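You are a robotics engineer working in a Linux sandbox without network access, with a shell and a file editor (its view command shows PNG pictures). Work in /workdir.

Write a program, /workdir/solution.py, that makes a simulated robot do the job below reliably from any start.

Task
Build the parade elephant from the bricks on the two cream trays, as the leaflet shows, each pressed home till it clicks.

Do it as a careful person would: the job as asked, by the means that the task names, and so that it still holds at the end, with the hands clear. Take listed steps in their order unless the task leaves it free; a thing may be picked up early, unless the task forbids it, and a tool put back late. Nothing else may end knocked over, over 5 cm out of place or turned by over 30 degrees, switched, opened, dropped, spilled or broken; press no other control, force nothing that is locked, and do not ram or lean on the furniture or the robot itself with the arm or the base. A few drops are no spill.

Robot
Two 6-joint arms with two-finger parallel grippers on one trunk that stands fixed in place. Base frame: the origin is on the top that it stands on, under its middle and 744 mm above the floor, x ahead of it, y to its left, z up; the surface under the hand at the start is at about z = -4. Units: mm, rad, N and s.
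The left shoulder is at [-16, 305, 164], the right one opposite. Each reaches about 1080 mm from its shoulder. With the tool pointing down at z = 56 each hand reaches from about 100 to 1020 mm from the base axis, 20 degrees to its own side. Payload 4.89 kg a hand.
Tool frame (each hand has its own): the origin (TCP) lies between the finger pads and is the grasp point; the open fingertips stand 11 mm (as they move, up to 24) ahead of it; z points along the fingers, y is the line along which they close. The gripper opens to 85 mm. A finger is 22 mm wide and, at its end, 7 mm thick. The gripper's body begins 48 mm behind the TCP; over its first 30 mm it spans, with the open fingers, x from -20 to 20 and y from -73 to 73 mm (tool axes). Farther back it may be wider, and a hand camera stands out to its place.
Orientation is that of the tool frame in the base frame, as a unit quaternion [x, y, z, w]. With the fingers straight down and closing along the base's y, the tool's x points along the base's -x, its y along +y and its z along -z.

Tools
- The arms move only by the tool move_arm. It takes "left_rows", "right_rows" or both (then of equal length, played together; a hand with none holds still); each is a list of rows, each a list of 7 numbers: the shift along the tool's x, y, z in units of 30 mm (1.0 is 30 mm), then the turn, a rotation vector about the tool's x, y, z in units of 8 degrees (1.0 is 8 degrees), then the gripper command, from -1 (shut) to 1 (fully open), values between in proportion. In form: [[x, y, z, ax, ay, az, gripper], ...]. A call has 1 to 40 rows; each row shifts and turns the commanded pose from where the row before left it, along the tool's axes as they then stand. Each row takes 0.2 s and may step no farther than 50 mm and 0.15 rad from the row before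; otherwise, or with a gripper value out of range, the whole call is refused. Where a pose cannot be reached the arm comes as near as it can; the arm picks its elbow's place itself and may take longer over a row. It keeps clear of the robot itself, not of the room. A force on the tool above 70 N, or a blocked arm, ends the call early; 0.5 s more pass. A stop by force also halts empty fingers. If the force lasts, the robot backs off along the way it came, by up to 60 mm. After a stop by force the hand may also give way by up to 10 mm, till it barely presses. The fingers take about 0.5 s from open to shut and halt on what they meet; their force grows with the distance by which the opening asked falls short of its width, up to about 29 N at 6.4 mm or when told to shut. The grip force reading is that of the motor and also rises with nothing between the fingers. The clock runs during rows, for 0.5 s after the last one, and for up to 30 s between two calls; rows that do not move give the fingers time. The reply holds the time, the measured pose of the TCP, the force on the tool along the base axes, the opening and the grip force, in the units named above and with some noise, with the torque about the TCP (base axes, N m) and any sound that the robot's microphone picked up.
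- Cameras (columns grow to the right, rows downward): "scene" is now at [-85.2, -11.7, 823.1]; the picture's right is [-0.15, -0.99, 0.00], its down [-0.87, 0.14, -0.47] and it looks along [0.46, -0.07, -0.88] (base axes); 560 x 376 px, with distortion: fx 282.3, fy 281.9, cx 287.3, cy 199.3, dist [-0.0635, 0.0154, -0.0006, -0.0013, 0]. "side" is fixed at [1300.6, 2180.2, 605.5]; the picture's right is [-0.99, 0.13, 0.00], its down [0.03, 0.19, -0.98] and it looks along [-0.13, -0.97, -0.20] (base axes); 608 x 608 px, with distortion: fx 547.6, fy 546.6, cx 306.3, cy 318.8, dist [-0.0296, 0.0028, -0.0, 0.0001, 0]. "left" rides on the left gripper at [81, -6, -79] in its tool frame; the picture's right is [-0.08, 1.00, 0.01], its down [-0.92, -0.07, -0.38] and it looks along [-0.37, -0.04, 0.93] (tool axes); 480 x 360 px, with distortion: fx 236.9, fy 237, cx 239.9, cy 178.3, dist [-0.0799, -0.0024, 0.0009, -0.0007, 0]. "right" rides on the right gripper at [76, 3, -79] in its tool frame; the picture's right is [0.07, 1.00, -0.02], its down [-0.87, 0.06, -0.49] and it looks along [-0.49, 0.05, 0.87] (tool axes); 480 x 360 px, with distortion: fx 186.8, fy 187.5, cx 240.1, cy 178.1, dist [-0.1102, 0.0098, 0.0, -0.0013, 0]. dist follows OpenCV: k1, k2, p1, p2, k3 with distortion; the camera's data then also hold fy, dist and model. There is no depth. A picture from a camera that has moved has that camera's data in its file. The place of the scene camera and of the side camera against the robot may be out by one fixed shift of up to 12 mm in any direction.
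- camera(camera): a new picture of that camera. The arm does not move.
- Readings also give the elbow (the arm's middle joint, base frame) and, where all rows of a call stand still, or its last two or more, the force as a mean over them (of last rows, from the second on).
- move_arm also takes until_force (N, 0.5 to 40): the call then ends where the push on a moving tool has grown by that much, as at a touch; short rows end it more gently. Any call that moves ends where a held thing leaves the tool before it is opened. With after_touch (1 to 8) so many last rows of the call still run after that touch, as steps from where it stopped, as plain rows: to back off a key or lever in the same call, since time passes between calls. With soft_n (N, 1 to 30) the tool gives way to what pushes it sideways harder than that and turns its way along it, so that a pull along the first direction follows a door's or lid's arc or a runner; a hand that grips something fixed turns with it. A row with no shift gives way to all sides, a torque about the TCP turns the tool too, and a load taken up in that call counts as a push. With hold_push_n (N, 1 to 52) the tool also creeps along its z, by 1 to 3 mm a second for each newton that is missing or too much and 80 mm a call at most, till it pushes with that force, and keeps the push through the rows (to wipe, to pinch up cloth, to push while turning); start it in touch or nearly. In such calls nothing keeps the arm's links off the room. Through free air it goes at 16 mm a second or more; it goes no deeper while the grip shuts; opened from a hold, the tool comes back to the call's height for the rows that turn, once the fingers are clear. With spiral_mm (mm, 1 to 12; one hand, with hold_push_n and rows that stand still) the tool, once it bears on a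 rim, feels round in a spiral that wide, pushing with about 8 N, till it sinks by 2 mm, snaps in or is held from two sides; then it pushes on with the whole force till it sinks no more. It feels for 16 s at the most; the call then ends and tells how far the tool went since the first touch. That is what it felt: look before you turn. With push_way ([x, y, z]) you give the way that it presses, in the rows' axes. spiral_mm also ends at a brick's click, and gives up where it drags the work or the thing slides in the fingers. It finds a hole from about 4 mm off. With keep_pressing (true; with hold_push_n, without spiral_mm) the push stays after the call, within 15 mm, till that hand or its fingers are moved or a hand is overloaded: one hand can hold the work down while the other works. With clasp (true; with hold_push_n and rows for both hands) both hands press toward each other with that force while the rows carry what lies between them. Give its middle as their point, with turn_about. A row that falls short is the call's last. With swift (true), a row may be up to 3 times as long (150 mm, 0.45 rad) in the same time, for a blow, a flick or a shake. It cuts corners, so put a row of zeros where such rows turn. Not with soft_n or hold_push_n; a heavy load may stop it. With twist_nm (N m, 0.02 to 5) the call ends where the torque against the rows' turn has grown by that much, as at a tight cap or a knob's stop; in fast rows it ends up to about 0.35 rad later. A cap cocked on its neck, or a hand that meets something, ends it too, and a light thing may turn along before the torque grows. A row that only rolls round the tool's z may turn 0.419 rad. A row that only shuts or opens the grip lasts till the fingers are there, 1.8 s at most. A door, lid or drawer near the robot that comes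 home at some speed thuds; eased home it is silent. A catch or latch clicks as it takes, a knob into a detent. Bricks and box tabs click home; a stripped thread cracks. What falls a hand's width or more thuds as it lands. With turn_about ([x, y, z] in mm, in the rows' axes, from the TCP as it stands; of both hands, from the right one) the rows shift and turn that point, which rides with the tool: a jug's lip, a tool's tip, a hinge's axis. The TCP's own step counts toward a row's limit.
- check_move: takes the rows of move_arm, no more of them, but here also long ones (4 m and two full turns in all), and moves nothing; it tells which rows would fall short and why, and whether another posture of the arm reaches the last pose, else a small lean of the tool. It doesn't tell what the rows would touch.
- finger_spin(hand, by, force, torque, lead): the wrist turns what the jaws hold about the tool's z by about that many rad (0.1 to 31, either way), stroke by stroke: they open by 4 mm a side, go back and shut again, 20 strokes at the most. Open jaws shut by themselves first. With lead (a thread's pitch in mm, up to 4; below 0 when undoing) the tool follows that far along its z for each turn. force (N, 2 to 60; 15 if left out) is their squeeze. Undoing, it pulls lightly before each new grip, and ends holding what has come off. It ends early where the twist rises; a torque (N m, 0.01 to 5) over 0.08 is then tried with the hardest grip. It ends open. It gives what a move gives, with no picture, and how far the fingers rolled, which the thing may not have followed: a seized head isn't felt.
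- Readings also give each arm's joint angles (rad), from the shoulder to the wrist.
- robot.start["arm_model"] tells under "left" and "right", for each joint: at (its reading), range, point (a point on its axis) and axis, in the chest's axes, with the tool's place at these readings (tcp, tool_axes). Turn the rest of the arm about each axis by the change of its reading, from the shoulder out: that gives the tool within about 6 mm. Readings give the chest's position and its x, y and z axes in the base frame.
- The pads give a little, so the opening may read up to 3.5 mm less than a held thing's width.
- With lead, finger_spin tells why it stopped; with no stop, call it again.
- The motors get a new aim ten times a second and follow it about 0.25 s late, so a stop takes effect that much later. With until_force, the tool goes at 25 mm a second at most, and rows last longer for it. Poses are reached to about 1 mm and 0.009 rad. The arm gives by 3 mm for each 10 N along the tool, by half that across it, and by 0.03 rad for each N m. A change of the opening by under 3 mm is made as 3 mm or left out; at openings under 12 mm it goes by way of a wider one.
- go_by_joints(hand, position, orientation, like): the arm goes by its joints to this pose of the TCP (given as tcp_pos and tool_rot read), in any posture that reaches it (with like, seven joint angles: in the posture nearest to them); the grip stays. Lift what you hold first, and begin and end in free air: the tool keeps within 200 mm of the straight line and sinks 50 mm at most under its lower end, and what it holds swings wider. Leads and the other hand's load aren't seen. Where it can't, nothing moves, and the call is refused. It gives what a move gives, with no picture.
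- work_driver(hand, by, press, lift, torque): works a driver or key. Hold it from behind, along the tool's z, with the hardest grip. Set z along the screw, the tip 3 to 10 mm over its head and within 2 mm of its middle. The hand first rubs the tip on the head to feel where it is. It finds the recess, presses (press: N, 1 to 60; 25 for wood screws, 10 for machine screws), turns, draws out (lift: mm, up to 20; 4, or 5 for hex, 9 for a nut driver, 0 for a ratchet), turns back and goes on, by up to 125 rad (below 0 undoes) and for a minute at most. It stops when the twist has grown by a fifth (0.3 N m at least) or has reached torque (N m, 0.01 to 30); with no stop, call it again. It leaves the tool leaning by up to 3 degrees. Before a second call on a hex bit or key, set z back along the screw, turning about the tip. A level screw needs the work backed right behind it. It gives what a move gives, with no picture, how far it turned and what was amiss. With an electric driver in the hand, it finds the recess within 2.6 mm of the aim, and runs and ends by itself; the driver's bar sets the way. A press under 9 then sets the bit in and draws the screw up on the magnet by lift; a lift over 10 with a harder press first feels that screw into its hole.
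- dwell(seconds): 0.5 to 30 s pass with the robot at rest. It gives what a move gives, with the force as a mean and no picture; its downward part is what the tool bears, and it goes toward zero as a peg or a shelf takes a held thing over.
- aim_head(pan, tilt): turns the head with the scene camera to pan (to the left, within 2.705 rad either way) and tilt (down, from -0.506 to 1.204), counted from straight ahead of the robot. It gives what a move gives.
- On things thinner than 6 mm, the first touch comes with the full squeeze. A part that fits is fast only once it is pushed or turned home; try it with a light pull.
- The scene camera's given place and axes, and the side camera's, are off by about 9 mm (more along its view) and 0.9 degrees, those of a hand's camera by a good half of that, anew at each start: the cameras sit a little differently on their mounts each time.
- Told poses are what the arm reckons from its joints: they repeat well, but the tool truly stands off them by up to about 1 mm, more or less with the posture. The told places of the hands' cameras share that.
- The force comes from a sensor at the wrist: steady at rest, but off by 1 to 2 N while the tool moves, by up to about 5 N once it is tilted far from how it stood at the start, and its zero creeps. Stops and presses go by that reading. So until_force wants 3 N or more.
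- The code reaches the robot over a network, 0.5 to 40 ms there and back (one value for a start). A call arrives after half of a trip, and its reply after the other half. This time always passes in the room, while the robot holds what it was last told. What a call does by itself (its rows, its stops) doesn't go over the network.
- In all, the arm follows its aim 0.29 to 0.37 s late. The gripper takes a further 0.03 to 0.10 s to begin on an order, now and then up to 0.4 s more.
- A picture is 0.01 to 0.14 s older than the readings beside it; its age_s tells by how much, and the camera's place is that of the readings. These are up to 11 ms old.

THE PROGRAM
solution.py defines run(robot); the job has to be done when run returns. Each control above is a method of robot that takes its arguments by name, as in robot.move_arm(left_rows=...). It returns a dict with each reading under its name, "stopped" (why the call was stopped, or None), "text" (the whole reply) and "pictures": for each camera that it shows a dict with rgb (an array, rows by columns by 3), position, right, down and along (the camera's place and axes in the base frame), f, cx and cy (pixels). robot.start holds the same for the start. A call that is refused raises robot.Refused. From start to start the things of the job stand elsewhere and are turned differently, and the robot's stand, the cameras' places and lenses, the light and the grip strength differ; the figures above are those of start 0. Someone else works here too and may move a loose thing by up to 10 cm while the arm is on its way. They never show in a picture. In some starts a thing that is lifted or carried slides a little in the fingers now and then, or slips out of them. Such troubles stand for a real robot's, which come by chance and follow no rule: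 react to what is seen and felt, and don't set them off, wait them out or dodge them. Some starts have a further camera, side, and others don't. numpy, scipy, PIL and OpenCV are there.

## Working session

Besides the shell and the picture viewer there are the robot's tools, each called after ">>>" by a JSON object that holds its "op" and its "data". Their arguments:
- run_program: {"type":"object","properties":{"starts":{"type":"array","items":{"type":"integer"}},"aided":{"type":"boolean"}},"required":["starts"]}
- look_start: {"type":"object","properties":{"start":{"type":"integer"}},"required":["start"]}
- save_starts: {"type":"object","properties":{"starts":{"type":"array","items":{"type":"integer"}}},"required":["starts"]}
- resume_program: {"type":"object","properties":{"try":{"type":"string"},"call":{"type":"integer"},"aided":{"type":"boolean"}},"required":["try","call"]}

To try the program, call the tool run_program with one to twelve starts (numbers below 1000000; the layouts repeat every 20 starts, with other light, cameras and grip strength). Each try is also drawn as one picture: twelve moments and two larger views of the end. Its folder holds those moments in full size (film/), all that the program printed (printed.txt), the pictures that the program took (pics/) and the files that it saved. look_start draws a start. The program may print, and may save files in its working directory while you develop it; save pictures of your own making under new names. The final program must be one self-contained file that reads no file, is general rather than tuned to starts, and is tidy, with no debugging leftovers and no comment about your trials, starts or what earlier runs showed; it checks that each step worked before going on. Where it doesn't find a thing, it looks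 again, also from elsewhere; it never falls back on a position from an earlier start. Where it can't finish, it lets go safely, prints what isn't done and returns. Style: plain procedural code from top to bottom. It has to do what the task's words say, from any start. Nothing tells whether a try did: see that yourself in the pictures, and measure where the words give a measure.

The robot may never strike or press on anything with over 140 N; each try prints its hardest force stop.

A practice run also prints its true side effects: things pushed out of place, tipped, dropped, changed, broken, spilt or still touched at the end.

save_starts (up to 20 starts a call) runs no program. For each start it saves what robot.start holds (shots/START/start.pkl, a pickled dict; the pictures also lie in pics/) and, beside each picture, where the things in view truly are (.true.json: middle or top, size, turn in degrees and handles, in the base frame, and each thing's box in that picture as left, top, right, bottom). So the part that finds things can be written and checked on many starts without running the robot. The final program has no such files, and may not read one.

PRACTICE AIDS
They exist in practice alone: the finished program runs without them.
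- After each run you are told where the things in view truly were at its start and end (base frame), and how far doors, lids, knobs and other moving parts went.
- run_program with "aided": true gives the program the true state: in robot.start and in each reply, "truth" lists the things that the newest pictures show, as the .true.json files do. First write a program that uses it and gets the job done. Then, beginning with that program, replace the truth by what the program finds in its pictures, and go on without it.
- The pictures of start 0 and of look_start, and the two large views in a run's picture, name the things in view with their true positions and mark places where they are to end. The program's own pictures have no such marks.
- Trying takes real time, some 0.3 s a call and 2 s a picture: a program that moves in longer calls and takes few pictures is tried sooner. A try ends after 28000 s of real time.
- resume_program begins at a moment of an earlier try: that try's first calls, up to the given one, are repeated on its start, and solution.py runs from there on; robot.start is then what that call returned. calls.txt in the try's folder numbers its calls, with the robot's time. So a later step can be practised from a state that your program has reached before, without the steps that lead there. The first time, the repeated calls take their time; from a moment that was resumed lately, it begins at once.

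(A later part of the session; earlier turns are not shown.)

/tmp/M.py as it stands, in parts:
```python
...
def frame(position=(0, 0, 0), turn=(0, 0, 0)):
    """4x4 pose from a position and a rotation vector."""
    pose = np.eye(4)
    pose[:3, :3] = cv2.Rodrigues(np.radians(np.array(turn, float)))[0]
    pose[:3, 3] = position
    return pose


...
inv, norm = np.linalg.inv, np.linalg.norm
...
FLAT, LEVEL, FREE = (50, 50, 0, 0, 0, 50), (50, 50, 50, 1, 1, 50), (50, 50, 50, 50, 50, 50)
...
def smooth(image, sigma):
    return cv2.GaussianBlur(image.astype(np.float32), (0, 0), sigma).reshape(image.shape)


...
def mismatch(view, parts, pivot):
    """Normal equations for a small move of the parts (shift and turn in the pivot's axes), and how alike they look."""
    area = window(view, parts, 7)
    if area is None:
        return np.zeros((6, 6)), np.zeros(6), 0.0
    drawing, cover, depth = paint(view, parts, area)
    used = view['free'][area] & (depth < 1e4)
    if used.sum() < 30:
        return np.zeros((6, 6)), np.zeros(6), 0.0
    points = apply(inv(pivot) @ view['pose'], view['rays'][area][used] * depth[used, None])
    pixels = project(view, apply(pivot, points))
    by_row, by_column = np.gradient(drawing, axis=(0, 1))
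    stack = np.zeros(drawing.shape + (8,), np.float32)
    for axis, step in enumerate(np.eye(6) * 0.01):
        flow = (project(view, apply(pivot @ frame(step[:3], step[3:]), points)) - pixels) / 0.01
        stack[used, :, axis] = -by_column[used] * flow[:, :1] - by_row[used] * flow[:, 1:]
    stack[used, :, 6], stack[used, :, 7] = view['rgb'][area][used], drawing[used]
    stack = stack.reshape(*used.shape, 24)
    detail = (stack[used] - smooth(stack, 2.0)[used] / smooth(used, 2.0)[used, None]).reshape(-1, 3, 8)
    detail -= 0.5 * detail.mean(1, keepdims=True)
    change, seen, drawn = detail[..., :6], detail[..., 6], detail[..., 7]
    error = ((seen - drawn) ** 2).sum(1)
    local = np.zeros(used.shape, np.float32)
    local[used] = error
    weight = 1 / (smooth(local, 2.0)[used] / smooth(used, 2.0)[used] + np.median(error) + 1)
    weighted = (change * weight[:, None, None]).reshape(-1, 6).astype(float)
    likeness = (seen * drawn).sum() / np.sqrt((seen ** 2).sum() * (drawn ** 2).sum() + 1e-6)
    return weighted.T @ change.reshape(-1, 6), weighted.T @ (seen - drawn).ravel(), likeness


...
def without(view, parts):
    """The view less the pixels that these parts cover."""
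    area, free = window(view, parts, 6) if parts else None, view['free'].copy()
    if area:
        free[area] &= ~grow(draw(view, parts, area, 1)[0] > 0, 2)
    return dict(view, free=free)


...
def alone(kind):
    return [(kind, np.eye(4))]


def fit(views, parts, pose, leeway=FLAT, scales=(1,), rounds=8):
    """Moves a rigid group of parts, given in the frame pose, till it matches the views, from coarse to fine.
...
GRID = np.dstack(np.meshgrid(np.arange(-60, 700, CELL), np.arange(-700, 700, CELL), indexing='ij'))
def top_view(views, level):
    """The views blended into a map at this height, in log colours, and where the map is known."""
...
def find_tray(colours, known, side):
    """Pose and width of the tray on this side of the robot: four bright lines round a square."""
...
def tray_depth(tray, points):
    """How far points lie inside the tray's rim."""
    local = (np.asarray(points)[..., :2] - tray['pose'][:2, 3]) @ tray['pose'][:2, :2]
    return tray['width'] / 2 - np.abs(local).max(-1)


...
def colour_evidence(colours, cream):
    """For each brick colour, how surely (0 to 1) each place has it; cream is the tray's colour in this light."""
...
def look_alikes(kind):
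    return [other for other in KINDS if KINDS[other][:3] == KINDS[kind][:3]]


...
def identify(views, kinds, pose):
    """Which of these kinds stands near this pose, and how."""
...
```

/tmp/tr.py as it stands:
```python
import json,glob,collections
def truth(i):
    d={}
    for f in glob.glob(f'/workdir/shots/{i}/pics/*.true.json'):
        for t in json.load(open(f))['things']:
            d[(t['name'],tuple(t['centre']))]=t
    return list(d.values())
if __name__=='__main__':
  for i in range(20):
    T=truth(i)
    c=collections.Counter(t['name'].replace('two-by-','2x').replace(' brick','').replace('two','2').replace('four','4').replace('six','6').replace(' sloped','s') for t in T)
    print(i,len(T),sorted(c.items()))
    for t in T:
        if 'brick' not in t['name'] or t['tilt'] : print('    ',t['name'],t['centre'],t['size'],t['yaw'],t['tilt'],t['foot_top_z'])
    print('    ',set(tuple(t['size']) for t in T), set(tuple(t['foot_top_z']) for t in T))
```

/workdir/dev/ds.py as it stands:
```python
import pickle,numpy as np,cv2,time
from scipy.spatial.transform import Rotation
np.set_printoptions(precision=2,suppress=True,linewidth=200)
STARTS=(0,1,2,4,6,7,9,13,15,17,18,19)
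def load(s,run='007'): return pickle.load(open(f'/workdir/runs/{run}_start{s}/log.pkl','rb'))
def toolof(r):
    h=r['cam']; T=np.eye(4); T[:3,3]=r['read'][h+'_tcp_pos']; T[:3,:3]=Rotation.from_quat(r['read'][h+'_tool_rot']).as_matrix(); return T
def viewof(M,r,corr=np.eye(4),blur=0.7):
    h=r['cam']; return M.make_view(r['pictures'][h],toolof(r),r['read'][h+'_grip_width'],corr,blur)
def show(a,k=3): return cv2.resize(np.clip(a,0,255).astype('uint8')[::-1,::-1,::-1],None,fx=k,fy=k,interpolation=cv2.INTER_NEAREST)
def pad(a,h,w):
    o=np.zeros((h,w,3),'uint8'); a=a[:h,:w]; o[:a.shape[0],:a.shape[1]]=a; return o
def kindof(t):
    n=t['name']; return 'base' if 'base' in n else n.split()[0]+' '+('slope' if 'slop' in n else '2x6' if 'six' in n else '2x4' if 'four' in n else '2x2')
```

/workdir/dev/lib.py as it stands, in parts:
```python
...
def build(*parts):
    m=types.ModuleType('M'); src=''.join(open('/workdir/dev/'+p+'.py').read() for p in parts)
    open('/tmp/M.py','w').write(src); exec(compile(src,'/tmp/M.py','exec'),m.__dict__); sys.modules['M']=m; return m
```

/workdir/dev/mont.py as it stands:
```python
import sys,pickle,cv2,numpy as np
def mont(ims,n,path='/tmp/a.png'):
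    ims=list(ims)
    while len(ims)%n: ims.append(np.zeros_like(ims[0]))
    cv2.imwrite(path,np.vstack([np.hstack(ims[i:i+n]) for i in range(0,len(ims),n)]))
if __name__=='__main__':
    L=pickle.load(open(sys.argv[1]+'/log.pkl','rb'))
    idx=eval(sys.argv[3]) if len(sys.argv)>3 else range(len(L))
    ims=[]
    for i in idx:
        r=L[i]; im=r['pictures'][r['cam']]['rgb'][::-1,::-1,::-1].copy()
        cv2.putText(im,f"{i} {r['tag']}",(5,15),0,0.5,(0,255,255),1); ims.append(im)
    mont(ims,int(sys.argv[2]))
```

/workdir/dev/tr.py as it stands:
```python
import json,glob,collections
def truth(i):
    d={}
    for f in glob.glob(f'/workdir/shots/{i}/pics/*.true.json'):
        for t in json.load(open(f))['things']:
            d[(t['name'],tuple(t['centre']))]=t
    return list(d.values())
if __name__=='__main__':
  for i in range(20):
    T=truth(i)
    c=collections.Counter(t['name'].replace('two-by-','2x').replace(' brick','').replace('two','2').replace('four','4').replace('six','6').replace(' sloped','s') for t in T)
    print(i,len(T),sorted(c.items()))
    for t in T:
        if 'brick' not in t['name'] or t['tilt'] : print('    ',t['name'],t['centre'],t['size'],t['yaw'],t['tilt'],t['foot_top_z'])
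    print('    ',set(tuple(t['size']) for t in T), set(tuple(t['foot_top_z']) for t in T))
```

View /workdir/runs/014_start4/film.png

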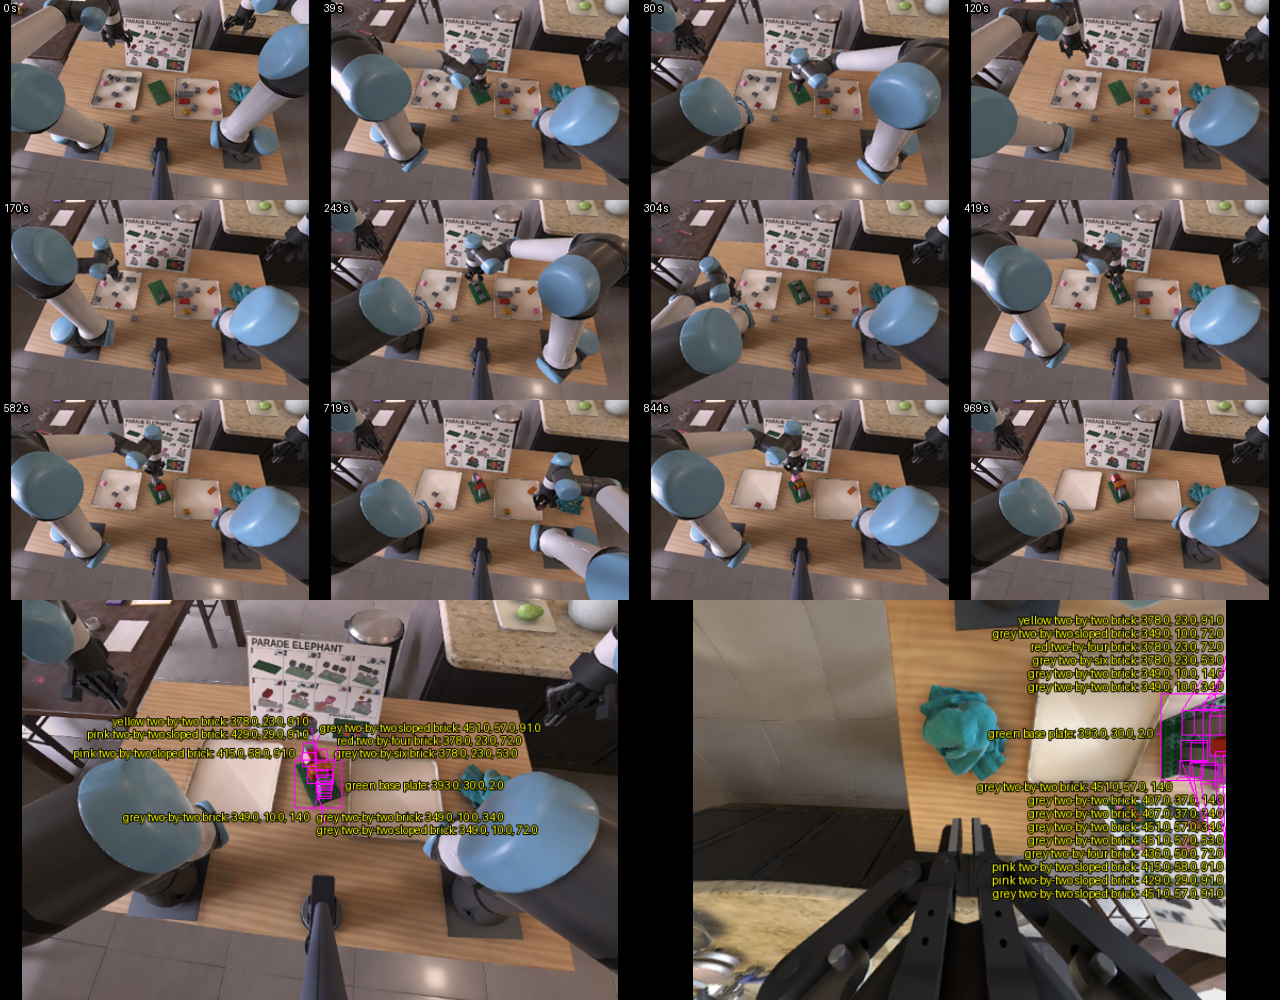

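```bash
cd /workdir && awk '/===== 4 grey 2x2/,0' runs/014_start0/out.txt | cut -c1-330 | grep -v beside | head -16; echo; awk '/===== 4 grey 2x6/,/Trace/' runs/014_start7/out.txt | cut -c1-200; grep SURVEY runs/014_start7/out.txt; echo;  awk '/===== 4 grey 2x2/,0' runs/014_start19/out.txt | cut -c1-330 | grep -v beside | head -9;  grep SURVEY runs/014_start19/out.txt | head -1; awk '/===== 6 grey slope/,/top/' runs/014_start4/out.txt | cut -c1-200 | grep -v "  slip"
```

```text
[57|386] ===== 4 grey 2x2 4 0 2
[58|391] inspect grey 2x2 [42.4  73.18 -5.78] 0.82
[58|392] grasp (270, 0, 10.5, 5, 0, 0, np.float64(3.3)) True
[59|394]   pre [-1.09 -0.41  0.    0.    0.    0.19] 0.81
[59|397]   gripped 32.00 [-0.14  0.41  0.25 -0.09 -0.08 -0.1 ]
[59|400] STOPPED stopped in row 11 (left hand): the held thing left the tool; the commanded pose is now the measured one
[59|400] LOST 0.00
[69|434] SURVEY [('grey 2x6', [382.0, -462.0]), ('grey 2x4', [436.0, 260.0]), ('orange plate', [296.0, -354.0]), ('red 2x4', [338.0, -278.0]), ('grey 2x2', [236.0, 128.0]), ('grey 2x2', [218.0, -314.0]), ('grey 2x2', [152.0, -90.0]), ('pink slope', [362.0, -350.0]), ('pink slope', [246.0, -432.0]), ('red plate', [314.0, 106.0]),
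[70|437] inspect grey slope [237.35 130.95 126.18] 0.85
[71|444] inspect grey slope [ 217.73 -316.81 -178.16] 0.86
[72|449] inspect grey slope [157.9  -95.56  77.07] 0.28
[82|489] SURVEY [('grey 2x6', [382.0, -464.0]), ('grey 2x4', [436.0, 260.0]), ('orange plate', [298.0, -354.0]), ('red 2x4', [336.0, -280.0]), ('grey 2x2', [236.0, 128.0]), ('grey 2x2', [218.0, -314.0]), ('grey 2x2', [-22.0, -298.0]), ('pink slope', [362.0, -350.0]), ('pink slope', [248.0, -432.0]), ('red plate', [314.0, 106.0])
[83|492] inspect grey slope [237.1  130.89 126.29] 0.82
[84|499] inspect grey slope [ 217.69 -317.15 -178.33] 0.85
[85|505] inspect grey slope [ -22.63 -303.27  -49.91] 0.50
[86|508] inspect grey slope [ -23.92 -302.88 -165.93] 0.80

[82|616] ===== 4 grey 2x6 -1 0 2
[83|621] inspect grey 2x6 [ 365.88 -269.09   43.58] 0.83
[83|622] grasp (0, 0, 6.5, 5, 0, 0, np.float64(22.1)) True
[84|624]   pre [ 0.05  0.14  0.   -0.   -0.   -0.09] 0.86
[84|627]   gripped 31.60 [ 0.22  0.33 -0.31 -0.15  0.06  0.  ]
[85|631]   held [ 0.22  0.27  0.    0.05 -0.18  0.01] 0.80
[85|631]      slip [ 0.04  0.25  0.18  0.06 -0.34  0.02] 0.81
[85|631]   plate [0.79 0.29 0.08] 0.60
[85|635]   touch [ 0.02 -0.06  3.8 ] 0 [ 0.4 -0.3  0.4]
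[86|636]   held [ 0.45  0.44 -0.01  0.04 -0.28  0.1 ] 0.79
[86|636]      slip [ 0.6   0.45 -0.15  0.04 -0.24  0.13] 0.79
[86|636]   plate [ 0.12 -0.12 -0.19] 0.60
[86|636]   miss 0.45 [-0.31  0.18  3.81] True
[86|637] HEARD click
[86|637]   PRESS grey 2x6 (0, 0) [-0.2   0.27  0.31] 1 [0.3 0.2 0.4]
[86|642]   top -32 0 [-0.41  0.41  0.08  0.45  0.13 -0.11] 9.20 1
[86|645]   top 32 0 [-0.3   0.3   2.58 -0.22 -0.35  0.12] 9.50 1
[86|646] Traceback (most recent call last):
[22|82] SURVEY [('grey 2x6', [366.0, -268.0]), ('grey 2x4', [362.0, 308.0]), ('orange plate', [282.0, -320.0]), ('red 2x4', [280.0, -220.0]), ('grey 2x2', [210.0, -290.0]), ('grey 2x2', [288.0, -394.0]), ('grey 2x2', [352.0, -390.0]), ('grey 2x2', [238.0, -418.0]), ('grey 2x2', [112.0, 174.0]), ('grey 2x2', [248.0, 248.0]), ('grey 2x2', [236.0, 144.0]), ('grey 2x2', [452.0, 180.0]), ('grey 2x2', [314.0, 256.0]), ('pink slope', [428.0, 272.0]), ('pink slope', [428.0, 354.0]), ('red plate', [410.0, 142.0]), ('yellow 2x2', [220.0, -350.0])]
[73|578] SURVEY [('grey 2x6', [366.0, -268.0]), ('grey 2x4', [362.0, 308.0]), ('orange plate', [282.0, -320.0]), ('red 2x4', [280.0, -220.0]), ('grey 2x2', [248.0, 248.0]), ('grey 2x2', [236.0, 144.0]), ('grey 2x2', [410.0, 218.0]), ('pink slope', [428.0, 272.0]), ('pink slope', [428.0, 354.0]), ('red plate', [410.0, 142.0]), ('yellow 2x2', [220.0, -350.0])]

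[53|372] ===== 4 grey 2x2 4 0 2
[54|375] inspect grey slope [ 27.38 -64.18  24.29] 0.80
[64|409] SURVEY [('grey 2x6', [342.0, -316.0]), ('grey 2x4', [462.0, 224.0]), ('orange plate', [404.0, -260.0]), ('red 2x4', [264.0, -312.0]), ('grey 2x2', [346.0, 98.0]), ('grey 2x2', [194.0, -416.0]), ('grey 2x2', [10.0, -94.0]), ('pink slope', [344.0, -440.0]), ('pink slope', [330.0, 194.0]), ('red plate', [276.0, 104.0]), ('
[65|412] inspect grey slope [345.06  99.07  41.53] 0.87
[66|419] inspect grey slope [ 191.68 -417.94 -149.41] 0.89
[67|423] inspect grey slope [ 21.99 -96.6   -3.23] 0.42
[77|461] SURVEY [('grey 2x6', [342.0, -316.0]), ('grey 2x4', [462.0, 226.0]), ('orange plate', [406.0, -262.0]), ('red 2x4', [264.0, -310.0]), ('grey 2x2', [346.0, 98.0]), ('grey 2x2', [194.0, -416.0]), ('grey 2x2', [-12.0, -68.0]), ('pink slope', [330.0, 194.0]), ('pink slope', [344.0, -442.0]), ('red plate', [278.0, 102.0]), (
[78|464] inspect grey slope [345.02  99.05  41.35] 0.84
[79|471] inspect grey slope [ 191.82 -417.9  -149.29] 0.88
[22|82] SURVEY [('grey 2x6', [342.0, -316.0]), ('grey 2x4', [462.0, 224.0]), ('orange plate', [406.0, -262.0]), ('red 2x4', [264.0, -310.0]), ('grey 2x2', [268.0, -468.0]), ('grey 2x2', [486.0, 128.0]), ('grey 2x2', [376.0, 42.0]), ('grey 2x2', [402.0, -336.0]), ('grey 2x2', [346.0, 98.0]), ('grey 2x2', [264.0, 244.0]), ('grey 2x2', [102.0, 106.0]), ('grey 2x2', [194.0, -416.0]), ('grey 2x2', [24.0, -66.0]), ('pink slope', [344.0, -440.0]), ('pink slope', [330.0, 194.0]), ('red plate', [276.0, 104.0]), ('yellow 2x2', [462.0, 64.0])]
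[65|359] ===== 6 grey slope -3 0 3
[66|362] inspect grey slope [392.55 238.99  61.75] 0.85
[66|363] grasp (0, 0, 6.5, 5, 0, 0, np.float64(24.6)) True
[67|365]   pre [ 0.03 -0.42 -0.   -0.   -0.   -0.6 ] 0.84
[67|368]   gripped 31.60 [ 0.3   0.36  0.2  -0.16  0.04 -0.  ]
[68|372]   held [-0.25 -0.32 -0.   -0.01 -0.05 -0.12] 0.77
[68|372]   plate [ 0.1  -1.36 -0.07] 0.83
[68|376]   touch [-0.02 -0.05  3.41] 0 [-0.2 -0.5  1.6]
[69|377]   held [-0.6  -0.34 -0.   -0.   -0.15  0.  ] 0.65
[69|377]   SLIPPED [-1.02 -0.35 -0.24 -0.01 -2.59  0.1 ] 0.73
[69|377]   plate [ 0.48 -0.2  -0.25] 0.81
[69|377]   miss 1.77 [-1.69 -0.05  3.65] True
[69|379]   touch [ 0.19 -0.13  3.7 ] 0 [-0.3 -1.2  0.7]
[70|380]   held [ 0.43 -0.11  0.   -0.   -0.02  0.1 ] 0.70
[70|380]   plate [ 2.06 -0.53 -0.68] 0.81
[70|380]   miss 1.58 [-1.44 -0.08  3.72] True
[70|382]   touch [-0.01  0.26  3.72] 0 [-0.4 -0.9  1. ]
[71|383]   held [ 0.31  0.13  0.   -0.01  0.03  0.08] 0.74
[71|383]   plate [ 1.63 -0.25 -0.45] 0.82
[71|383]   miss 1.88 [-1.74 -0.12  3.72] True
[71|385]   touch [0.26 0.19 3.62] 0 [-0.7 -0.7  0.9]
[72|386]   held [ 0.26 -0.61  0.   -0.01 -0.01  0.11] 0.72
[72|386]   plate [ 1.97  0.38 -0.5 ] 0.81
[72|386]   miss 1.87 [-1.77  0.12  3.61] True
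[72|388]   touch [ 0.23 -0.5   3.91] 0 [-0.3 -0.7  0.6]
[73|389]   held [ 0.31 -0.14  0.   -0.    0.01  0.03] 0.74
[73|389]   plate [ 2.01 -1.22 -0.33] 0.82
[73|389]   miss 1.84 [-1.73 -0.04  3.91] True
[73|390]   PRESS grey slope (0, 0) [-1.7   0.11  1.22] 0 [-0.8 -0.8  0.5]
[74|391]   held [ 0.35 -0.06  0.   -0.01  0.04  0.1 ] 0.76
[74|391]   plate [-0.07  0.06 -0.01] 0.82
[74|391]   seen after [-1.58 -0.04  1.22]
[74|396] HEARD click
[74|396]   top -6 0 [ 1.08  0.54  0.29 -0.05  0.22 -0.05] 8.80 1
```

```bash
cd /workdir && grep -E "^ *(39[89]|400)\b" runs/014_start0/calls.txt | cut -c1-300; grep -E "^ *64[2-6]\b" runs/014_start7/calls.txt | cut -c1-300; grep -E "top" runs/014_start4/out.txt | tail -4; grep -E "beside grey slope" runs/014_start7/out.txt; rm -f /tmp/a.png; python3 - <<'EOF'
import sys; sys.path.insert(0,'/workdir/dev')
from ds import *
from mont import mont
L=load(0,'014'); O=[]
for i in (70,71): O.append(L[i]['pictures'][L[i]['cam']]['rgb'][::-1,::-1,::-1].copy())
L=load(19,'014')
for i in (53,14): O.append(L[i]['pictures'][L[i]['cam']]['rgb'][::-1,::-1,::-1].copy())
mont(O,2)
EOF
```

```text
398 460.2 s move_arm
399 460.2 s check_move
400 462.8 s move_arm
642 613.8 s move_arm
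643 615.2 s move_arm
644 618.3 s move_arm
645 622.0 s move_arm
646 623.5 s move_arm
[91|513]   top 0 0 [-0.19 -0.13  0.03 -0.11 -0.02 -0.05] 8.80 1
[96|543]   top -6 0 [-0.33 -0.48  0.59 -0.11 -0.02 -0.1 ] 15.60 1
[100|570]   top 0 0 [-0.16 -0.09  0.13  0.06  0.1  -0.  ] 16.00 1
[104|597]   top 0 0 [ 0.04 -0.9   0.59  0.02 -0.11 -0.11] 2.00 1
[46|370]   beside grey slope [247.49 247.67 -19.6 ] 0.92
```

View /tmp/a.png

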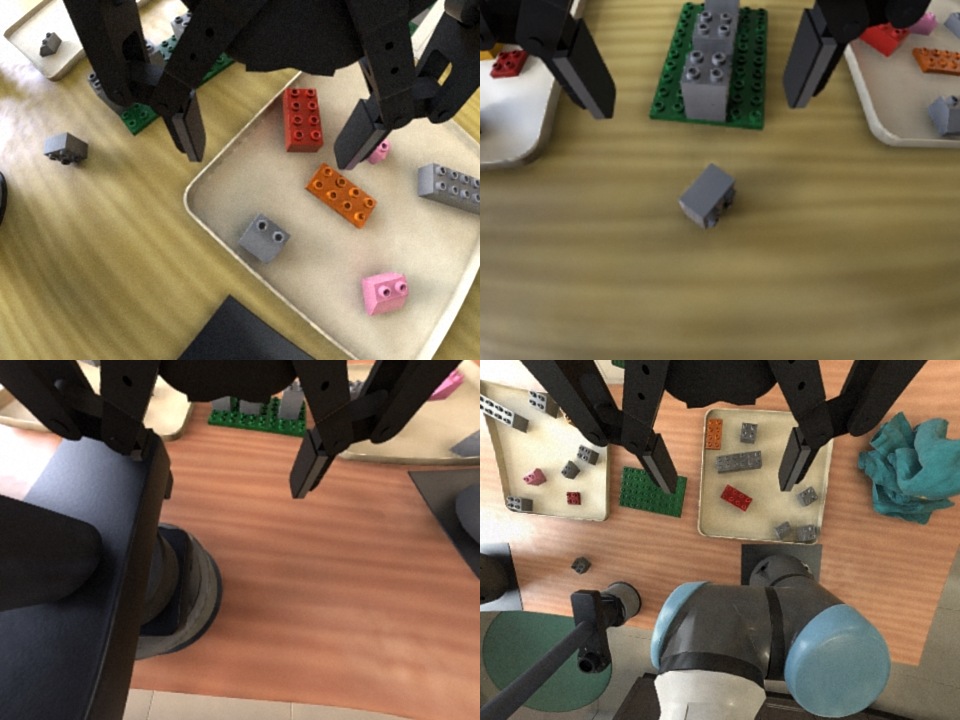

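```bash
cd /workdir && cat dev/lib.py; cat dev/t7.py | head -50; cat > dev/t9.py <<'EOF'
import sys; sys.path.insert(0,'/workdir/dev')
import lib; M=lib.build('p1_model','p2_find')
from M import *
from ds import *
L=pickle.load(open(sys.argv[1]+'/log.pkl','rb')); first=int(sys.argv[2]); side=-1 if L[first]['cam']=='right' else 1
table=float([l for l in open(sys.argv[1]+'/out.txt') if 'calibrated' in l][0].split()[-2])
V=[viewof(M,r,r['corr'],r['blur']) for r in L[first:first+5]]
col,known=top_view(V,table+13); tray=find_tray(col,known,side)
cream=np.median(col[known&(tray_depth(tray,GRID)>10)],0)
E=colour_evidence(col,cream)
sl=(slice(10,320),slice(60,360) if side<0 else slice(340,640))
a=show(np.exp(col)[sl],2); b=show(np.dstack([E['grey'][sl]*255]*3),2)
cv2.imwrite('/tmp/a.png',np.hstack([a,b]))
EOF
rm -f /tmp/a.png; python3 dev/t9.py runs/014_start19 12
```

```text
import types,sys
def build(*parts):
    m=types.ModuleType('M'); src=''.join(open('/workdir/dev/'+p+'.py').read() for p in parts)
    open('/tmp/M.py','w').write(src); exec(compile(src,'/tmp/M.py','exec'),m.__dict__); sys.modules['M']=m; return m
import lib,sys; M=lib.build('p1_model','p2_find')
from M import *
from ds import *
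from mont import mont
from tr import truth
cal=pickle.load(open('cal007.pkl','rb'))
def kindof(t):
    n=t['name']; return n.split()[0]+' '+('slope' if 'slop' in n else '2x6' if 'six' in n else '2x4' if 'four' in n else '2x2')
O=[]
for s in STARTS:
    L=load(s); scene={'trays':{}}; VV=[]; ev={}
    t=time.time()
    for h,side in (('left',1),('right',-1)):
        C,b,P=cal[s,h]; V=[viewof(M,r,C,b) for r in L if r['cam']==h and r['tag']=='survey']; VV+=V
        scene['table']=P[2,3]
        col,kn=top_view(V,P[2,3]+13); T=scene['trays'][h]=find_tray(col,kn,side)
        e=colour_evidence(col,np.median(col[(tray_depth(T,GRID)>10)&kn],0))
        for c in e: ev[c]=ev.get(c,0)+e[c]*kn*(side*(GRID[...,1]-P[1,3])>0)
    parts=find_parts(scene,VV,dict(ev),[l[1] for l in LEAFLET]); t=time.time()-t
    out=[];errs=[]
    for q in truth(s):
        if 'brick' not in q['name']: continue
        p=min(parts,key=lambda p:norm(p['pose'][:2,3]-q['centre'][:2])); d=norm(p['pose'][:2,3]-q['centre'][:2]); a=wrap(yaw_of(p['pose'])-q['yaw'],symmetry(p['kind']))
        if d>2.5 or abs(a)>5 or p['kind']!=kindof(q): out.append(f"{kindof(q)}@{q['centre'][:2]}->{p['kind']} d{d:.1f} a{a:.0f} l{p['likeness']:.2f} s{p['score']:.2f}")
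    print(s,len(parts),'%.0fs'%t,'min l %.2f s %.2f'%(min(p['likeness'] for p in parts),min(p['score'] for p in parts)),out,'| rejected',[(p['kind'],p['pose'][:2,3].round().tolist(),round(float(p['likeness']),2),round(float(p['score']),2)) for p in scene['dbg'] if p['likeness']+p['score']/2>0.8])
    im=sum(ev[c][...,None]*np.array(k) for c,k in dict(grey=(160,160,160),pink=(255,100,255),red=(0,0,255),orange=(0,128,255),yellow=(0,255,255)).items())
    O.append(im[::-1,::-1].clip(0,255).astype('uint8')[30:370,70:670])
mont(O,3)
```

View /tmp/a.png

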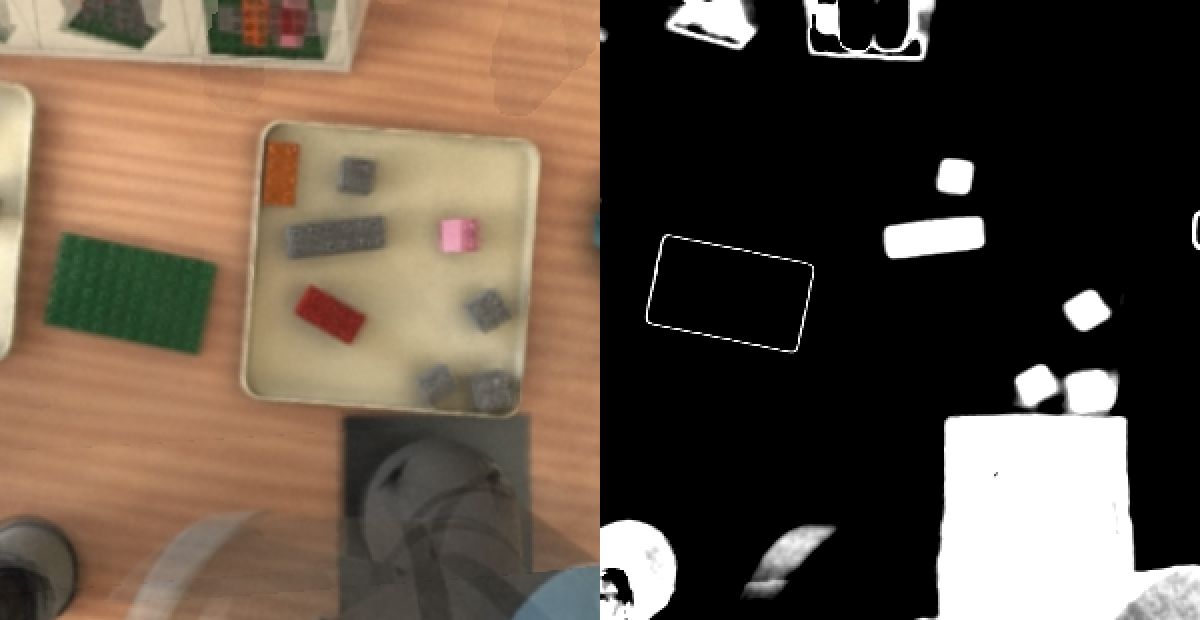

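```bash
cd /workdir && grep -E "inspect" runs/014_start7/out.txt | cut -c1-100 | sed -n '1,2p;7,10p'; cat > dev/t10.py <<'EOF'
# old vs equalised likeness on true and false parts, held parts, plates
import sys; sys.path.insert(0,'/workdir/dev')
import types
src=open('/workdir/dev/p1_model.py').read()+open('/workdir/dev/p2_find.py').read()
src=src.replace("""    return weighted.T @ change""","""    local[used] = (seen ** 2).sum(1)
    en = smooth(local, 2.0)[used] / smooth(used, 2.0)[used]
    EQ.clear()
    for k in (0.3, 1, 3):
        w = 1 / (en + k * np.median(en))[:, None]
        EQ.append((w * seen * drawn).sum() / np.sqrt((w * seen ** 2).sum() * (w * drawn ** 2).sum() + 1e-6))
    return weighted.T @ change""")+"\nEQ=[]\n"
M=types.ModuleType('M'); exec(src,M.__dict__); sys.modules['M']=M
from M import *
from ds import *
R={'true':[],'false':[],'held':[],'plate':[],'wrongkind':[],'fplate':[]}
rng=np.random.default_rng(0)
for s in (0,4,7,19):
    L=load(s,'014')
    for i,r in enumerate(L):
        if r['tag']=='inspect':
            v=viewof(M,r,r['corr'],r['blur']); p=r['part']
            T=[t for t in r['truth'] if 'brick' in t['name'] and norm(np.array(t['centre'][:2])-p['pose'][:2,3])<4 and kindof(t)==p['kind']] if r.get('truth') else []
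            if not p['likeness']: continue
            _,l=fit([v],alone(p['kind']),p['pose']); e=[l]+list(EQ)
            ok=bool(T) or 'plate' in p['kind']
            R['true' if ok else 'false'].append(e)
            if not ok: print('false',s,i,p['kind'],p['pose'][:2,3],np.array(e))
            if ok and len(look_alikes(p['kind']))>1 and i%2:
                f=identify([v],[k for k in look_alikes(p['kind']) if k!=p['kind']],p['pose']); _,l=fit([v],alone(f['kind']),f['pose']); R['wrongkind'].append(np.array(e)-([l]+list(EQ)))
            if ok and i%3==0:
                q=frame((*rng.uniform(-90,90,2),0))@p['pose']
                if min(norm(np.array(t['centre'][:2])-q[:2,3]) for t in r['truth'])>45:
                    f=identify([v],look_alikes('grey 2x2'),q); _,l=fit([v],alone(f['kind']),f['pose']); R['false'].append([l]+list(EQ))
        if r['tag']=='seat':
            v=viewof(M,r,r['corr'],r['blur']); hp=v['tool']@r['load']['pose']
            if hp[2,3]-(r['P']@r['place'])[2,3]>20:
                _,l=fit([v],alone(r['load']['kind']),hp,(5,5,5,.1,1,.2)); R['held'].append([l]+list(EQ))
            v=without(v,[(r['load']['kind'],hp)])
            _,l=fit([v],r['built'],r['P'],FLAT,(2,1)); R['plate'].append([l]+list(EQ))
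            if i%4==0:
                q,l=fit([v],r['built'],r['P']@frame((rng.choice([16,-16,32]),rng.choice([0,16]),0)),FLAT,(1,)); R['fplate'].append([l]+list(EQ))
for k,a in R.items():
    print(k,len(a)); print(np.percentile(np.array(a),[0,5,50,95,100],axis=0).T)
EOF
time python3 dev/t10.py
```

```text
[23|85] inspect grey slope [457.97 186.39   5.99] 0.67
[24|90] inspect grey 2x2 [ 351.62 -389.85   88.34] 0.87
[46|370] inspect grey 2x2 [314.34 255.02  38.09] 0.90
[50|395] inspect grey slope [237.89 139.79 -89.88] 0.93
[51|400] inspect grey 2x2 [ 212.26 -290.89   29.47] 0.82
[54|490] inspect grey 2x2 [ 399.67 -360.23   -0.  ] 0.85
false 0 85 grey slope [ -23.92 -302.88] [0.82 0.37 0.44 0.54]
false 0 135 grey slope [-60.3  339.92] [0.93 0.34 0.4  0.51]
false 0 148 grey slope [-60.13 338.  ] [0.93 0.34 0.41 0.53]
false 7 22 grey slope [457.97 186.39] [0.67 0.45 0.49 0.55]
false 19 53 grey slope [ 27.38 -64.18] [0.8  0.39 0.45 0.54]
false 19 91 grey slope [ 26.8  -64.47] [0.82 0.37 0.44 0.54]
false 19 128 grey slope [-55.53 308.21] [0.7  0.42 0.46 0.49]
false 19 141 grey slope [ 25.31 -64.91] [0.81 0.35 0.42 0.53]
true 79
[[0.79 0.81 0.85 0.9  0.93]
 [0.71 0.72 0.79 0.85 0.87]
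 [0.74 0.76 0.81 0.87 0.88]
 [0.76 0.78 0.83 0.88 0.89]]
false 23
[[0.26 0.29 0.7  0.92 0.93]
 [0.1  0.1  0.34 0.48 0.52]
 [0.1  0.12 0.4  0.54 0.59]
 [0.12 0.14 0.47 0.57 0.71]]
held 37
[[0.63 0.73 0.82 0.91 0.91]
 [0.56 0.59 0.68 0.83 0.85]
 [0.59 0.63 0.72 0.86 0.87]
 [0.62 0.67 0.76 0.88 0.89]]
plate 100
[[0.58 0.66 0.82 0.87 0.88]
 [0.65 0.7  0.77 0.81 0.82]
 [0.68 0.73 0.79 0.82 0.84]
 [0.7  0.75 0.8  0.84 0.85]]
wrongkind 39
[[0.06 0.09 0.15 0.46 0.47]
 [0.07 0.09 0.22 0.58 0.59]
 [0.08 0.09 0.17 0.57 0.58]
 [0.07 0.09 0.16 0.54 0.56]]
fplate 36
[[0.02 0.05 0.34 0.6  0.66]
 [0.03 0.04 0.17 0.53 0.6 ]
 [0.02 0.05 0.23 0.57 0.63]
 [0.02 0.06 0.28 0.58 0.65]]
real	2m3.330s
user	2m30.200s
sys	0m1.225s
```

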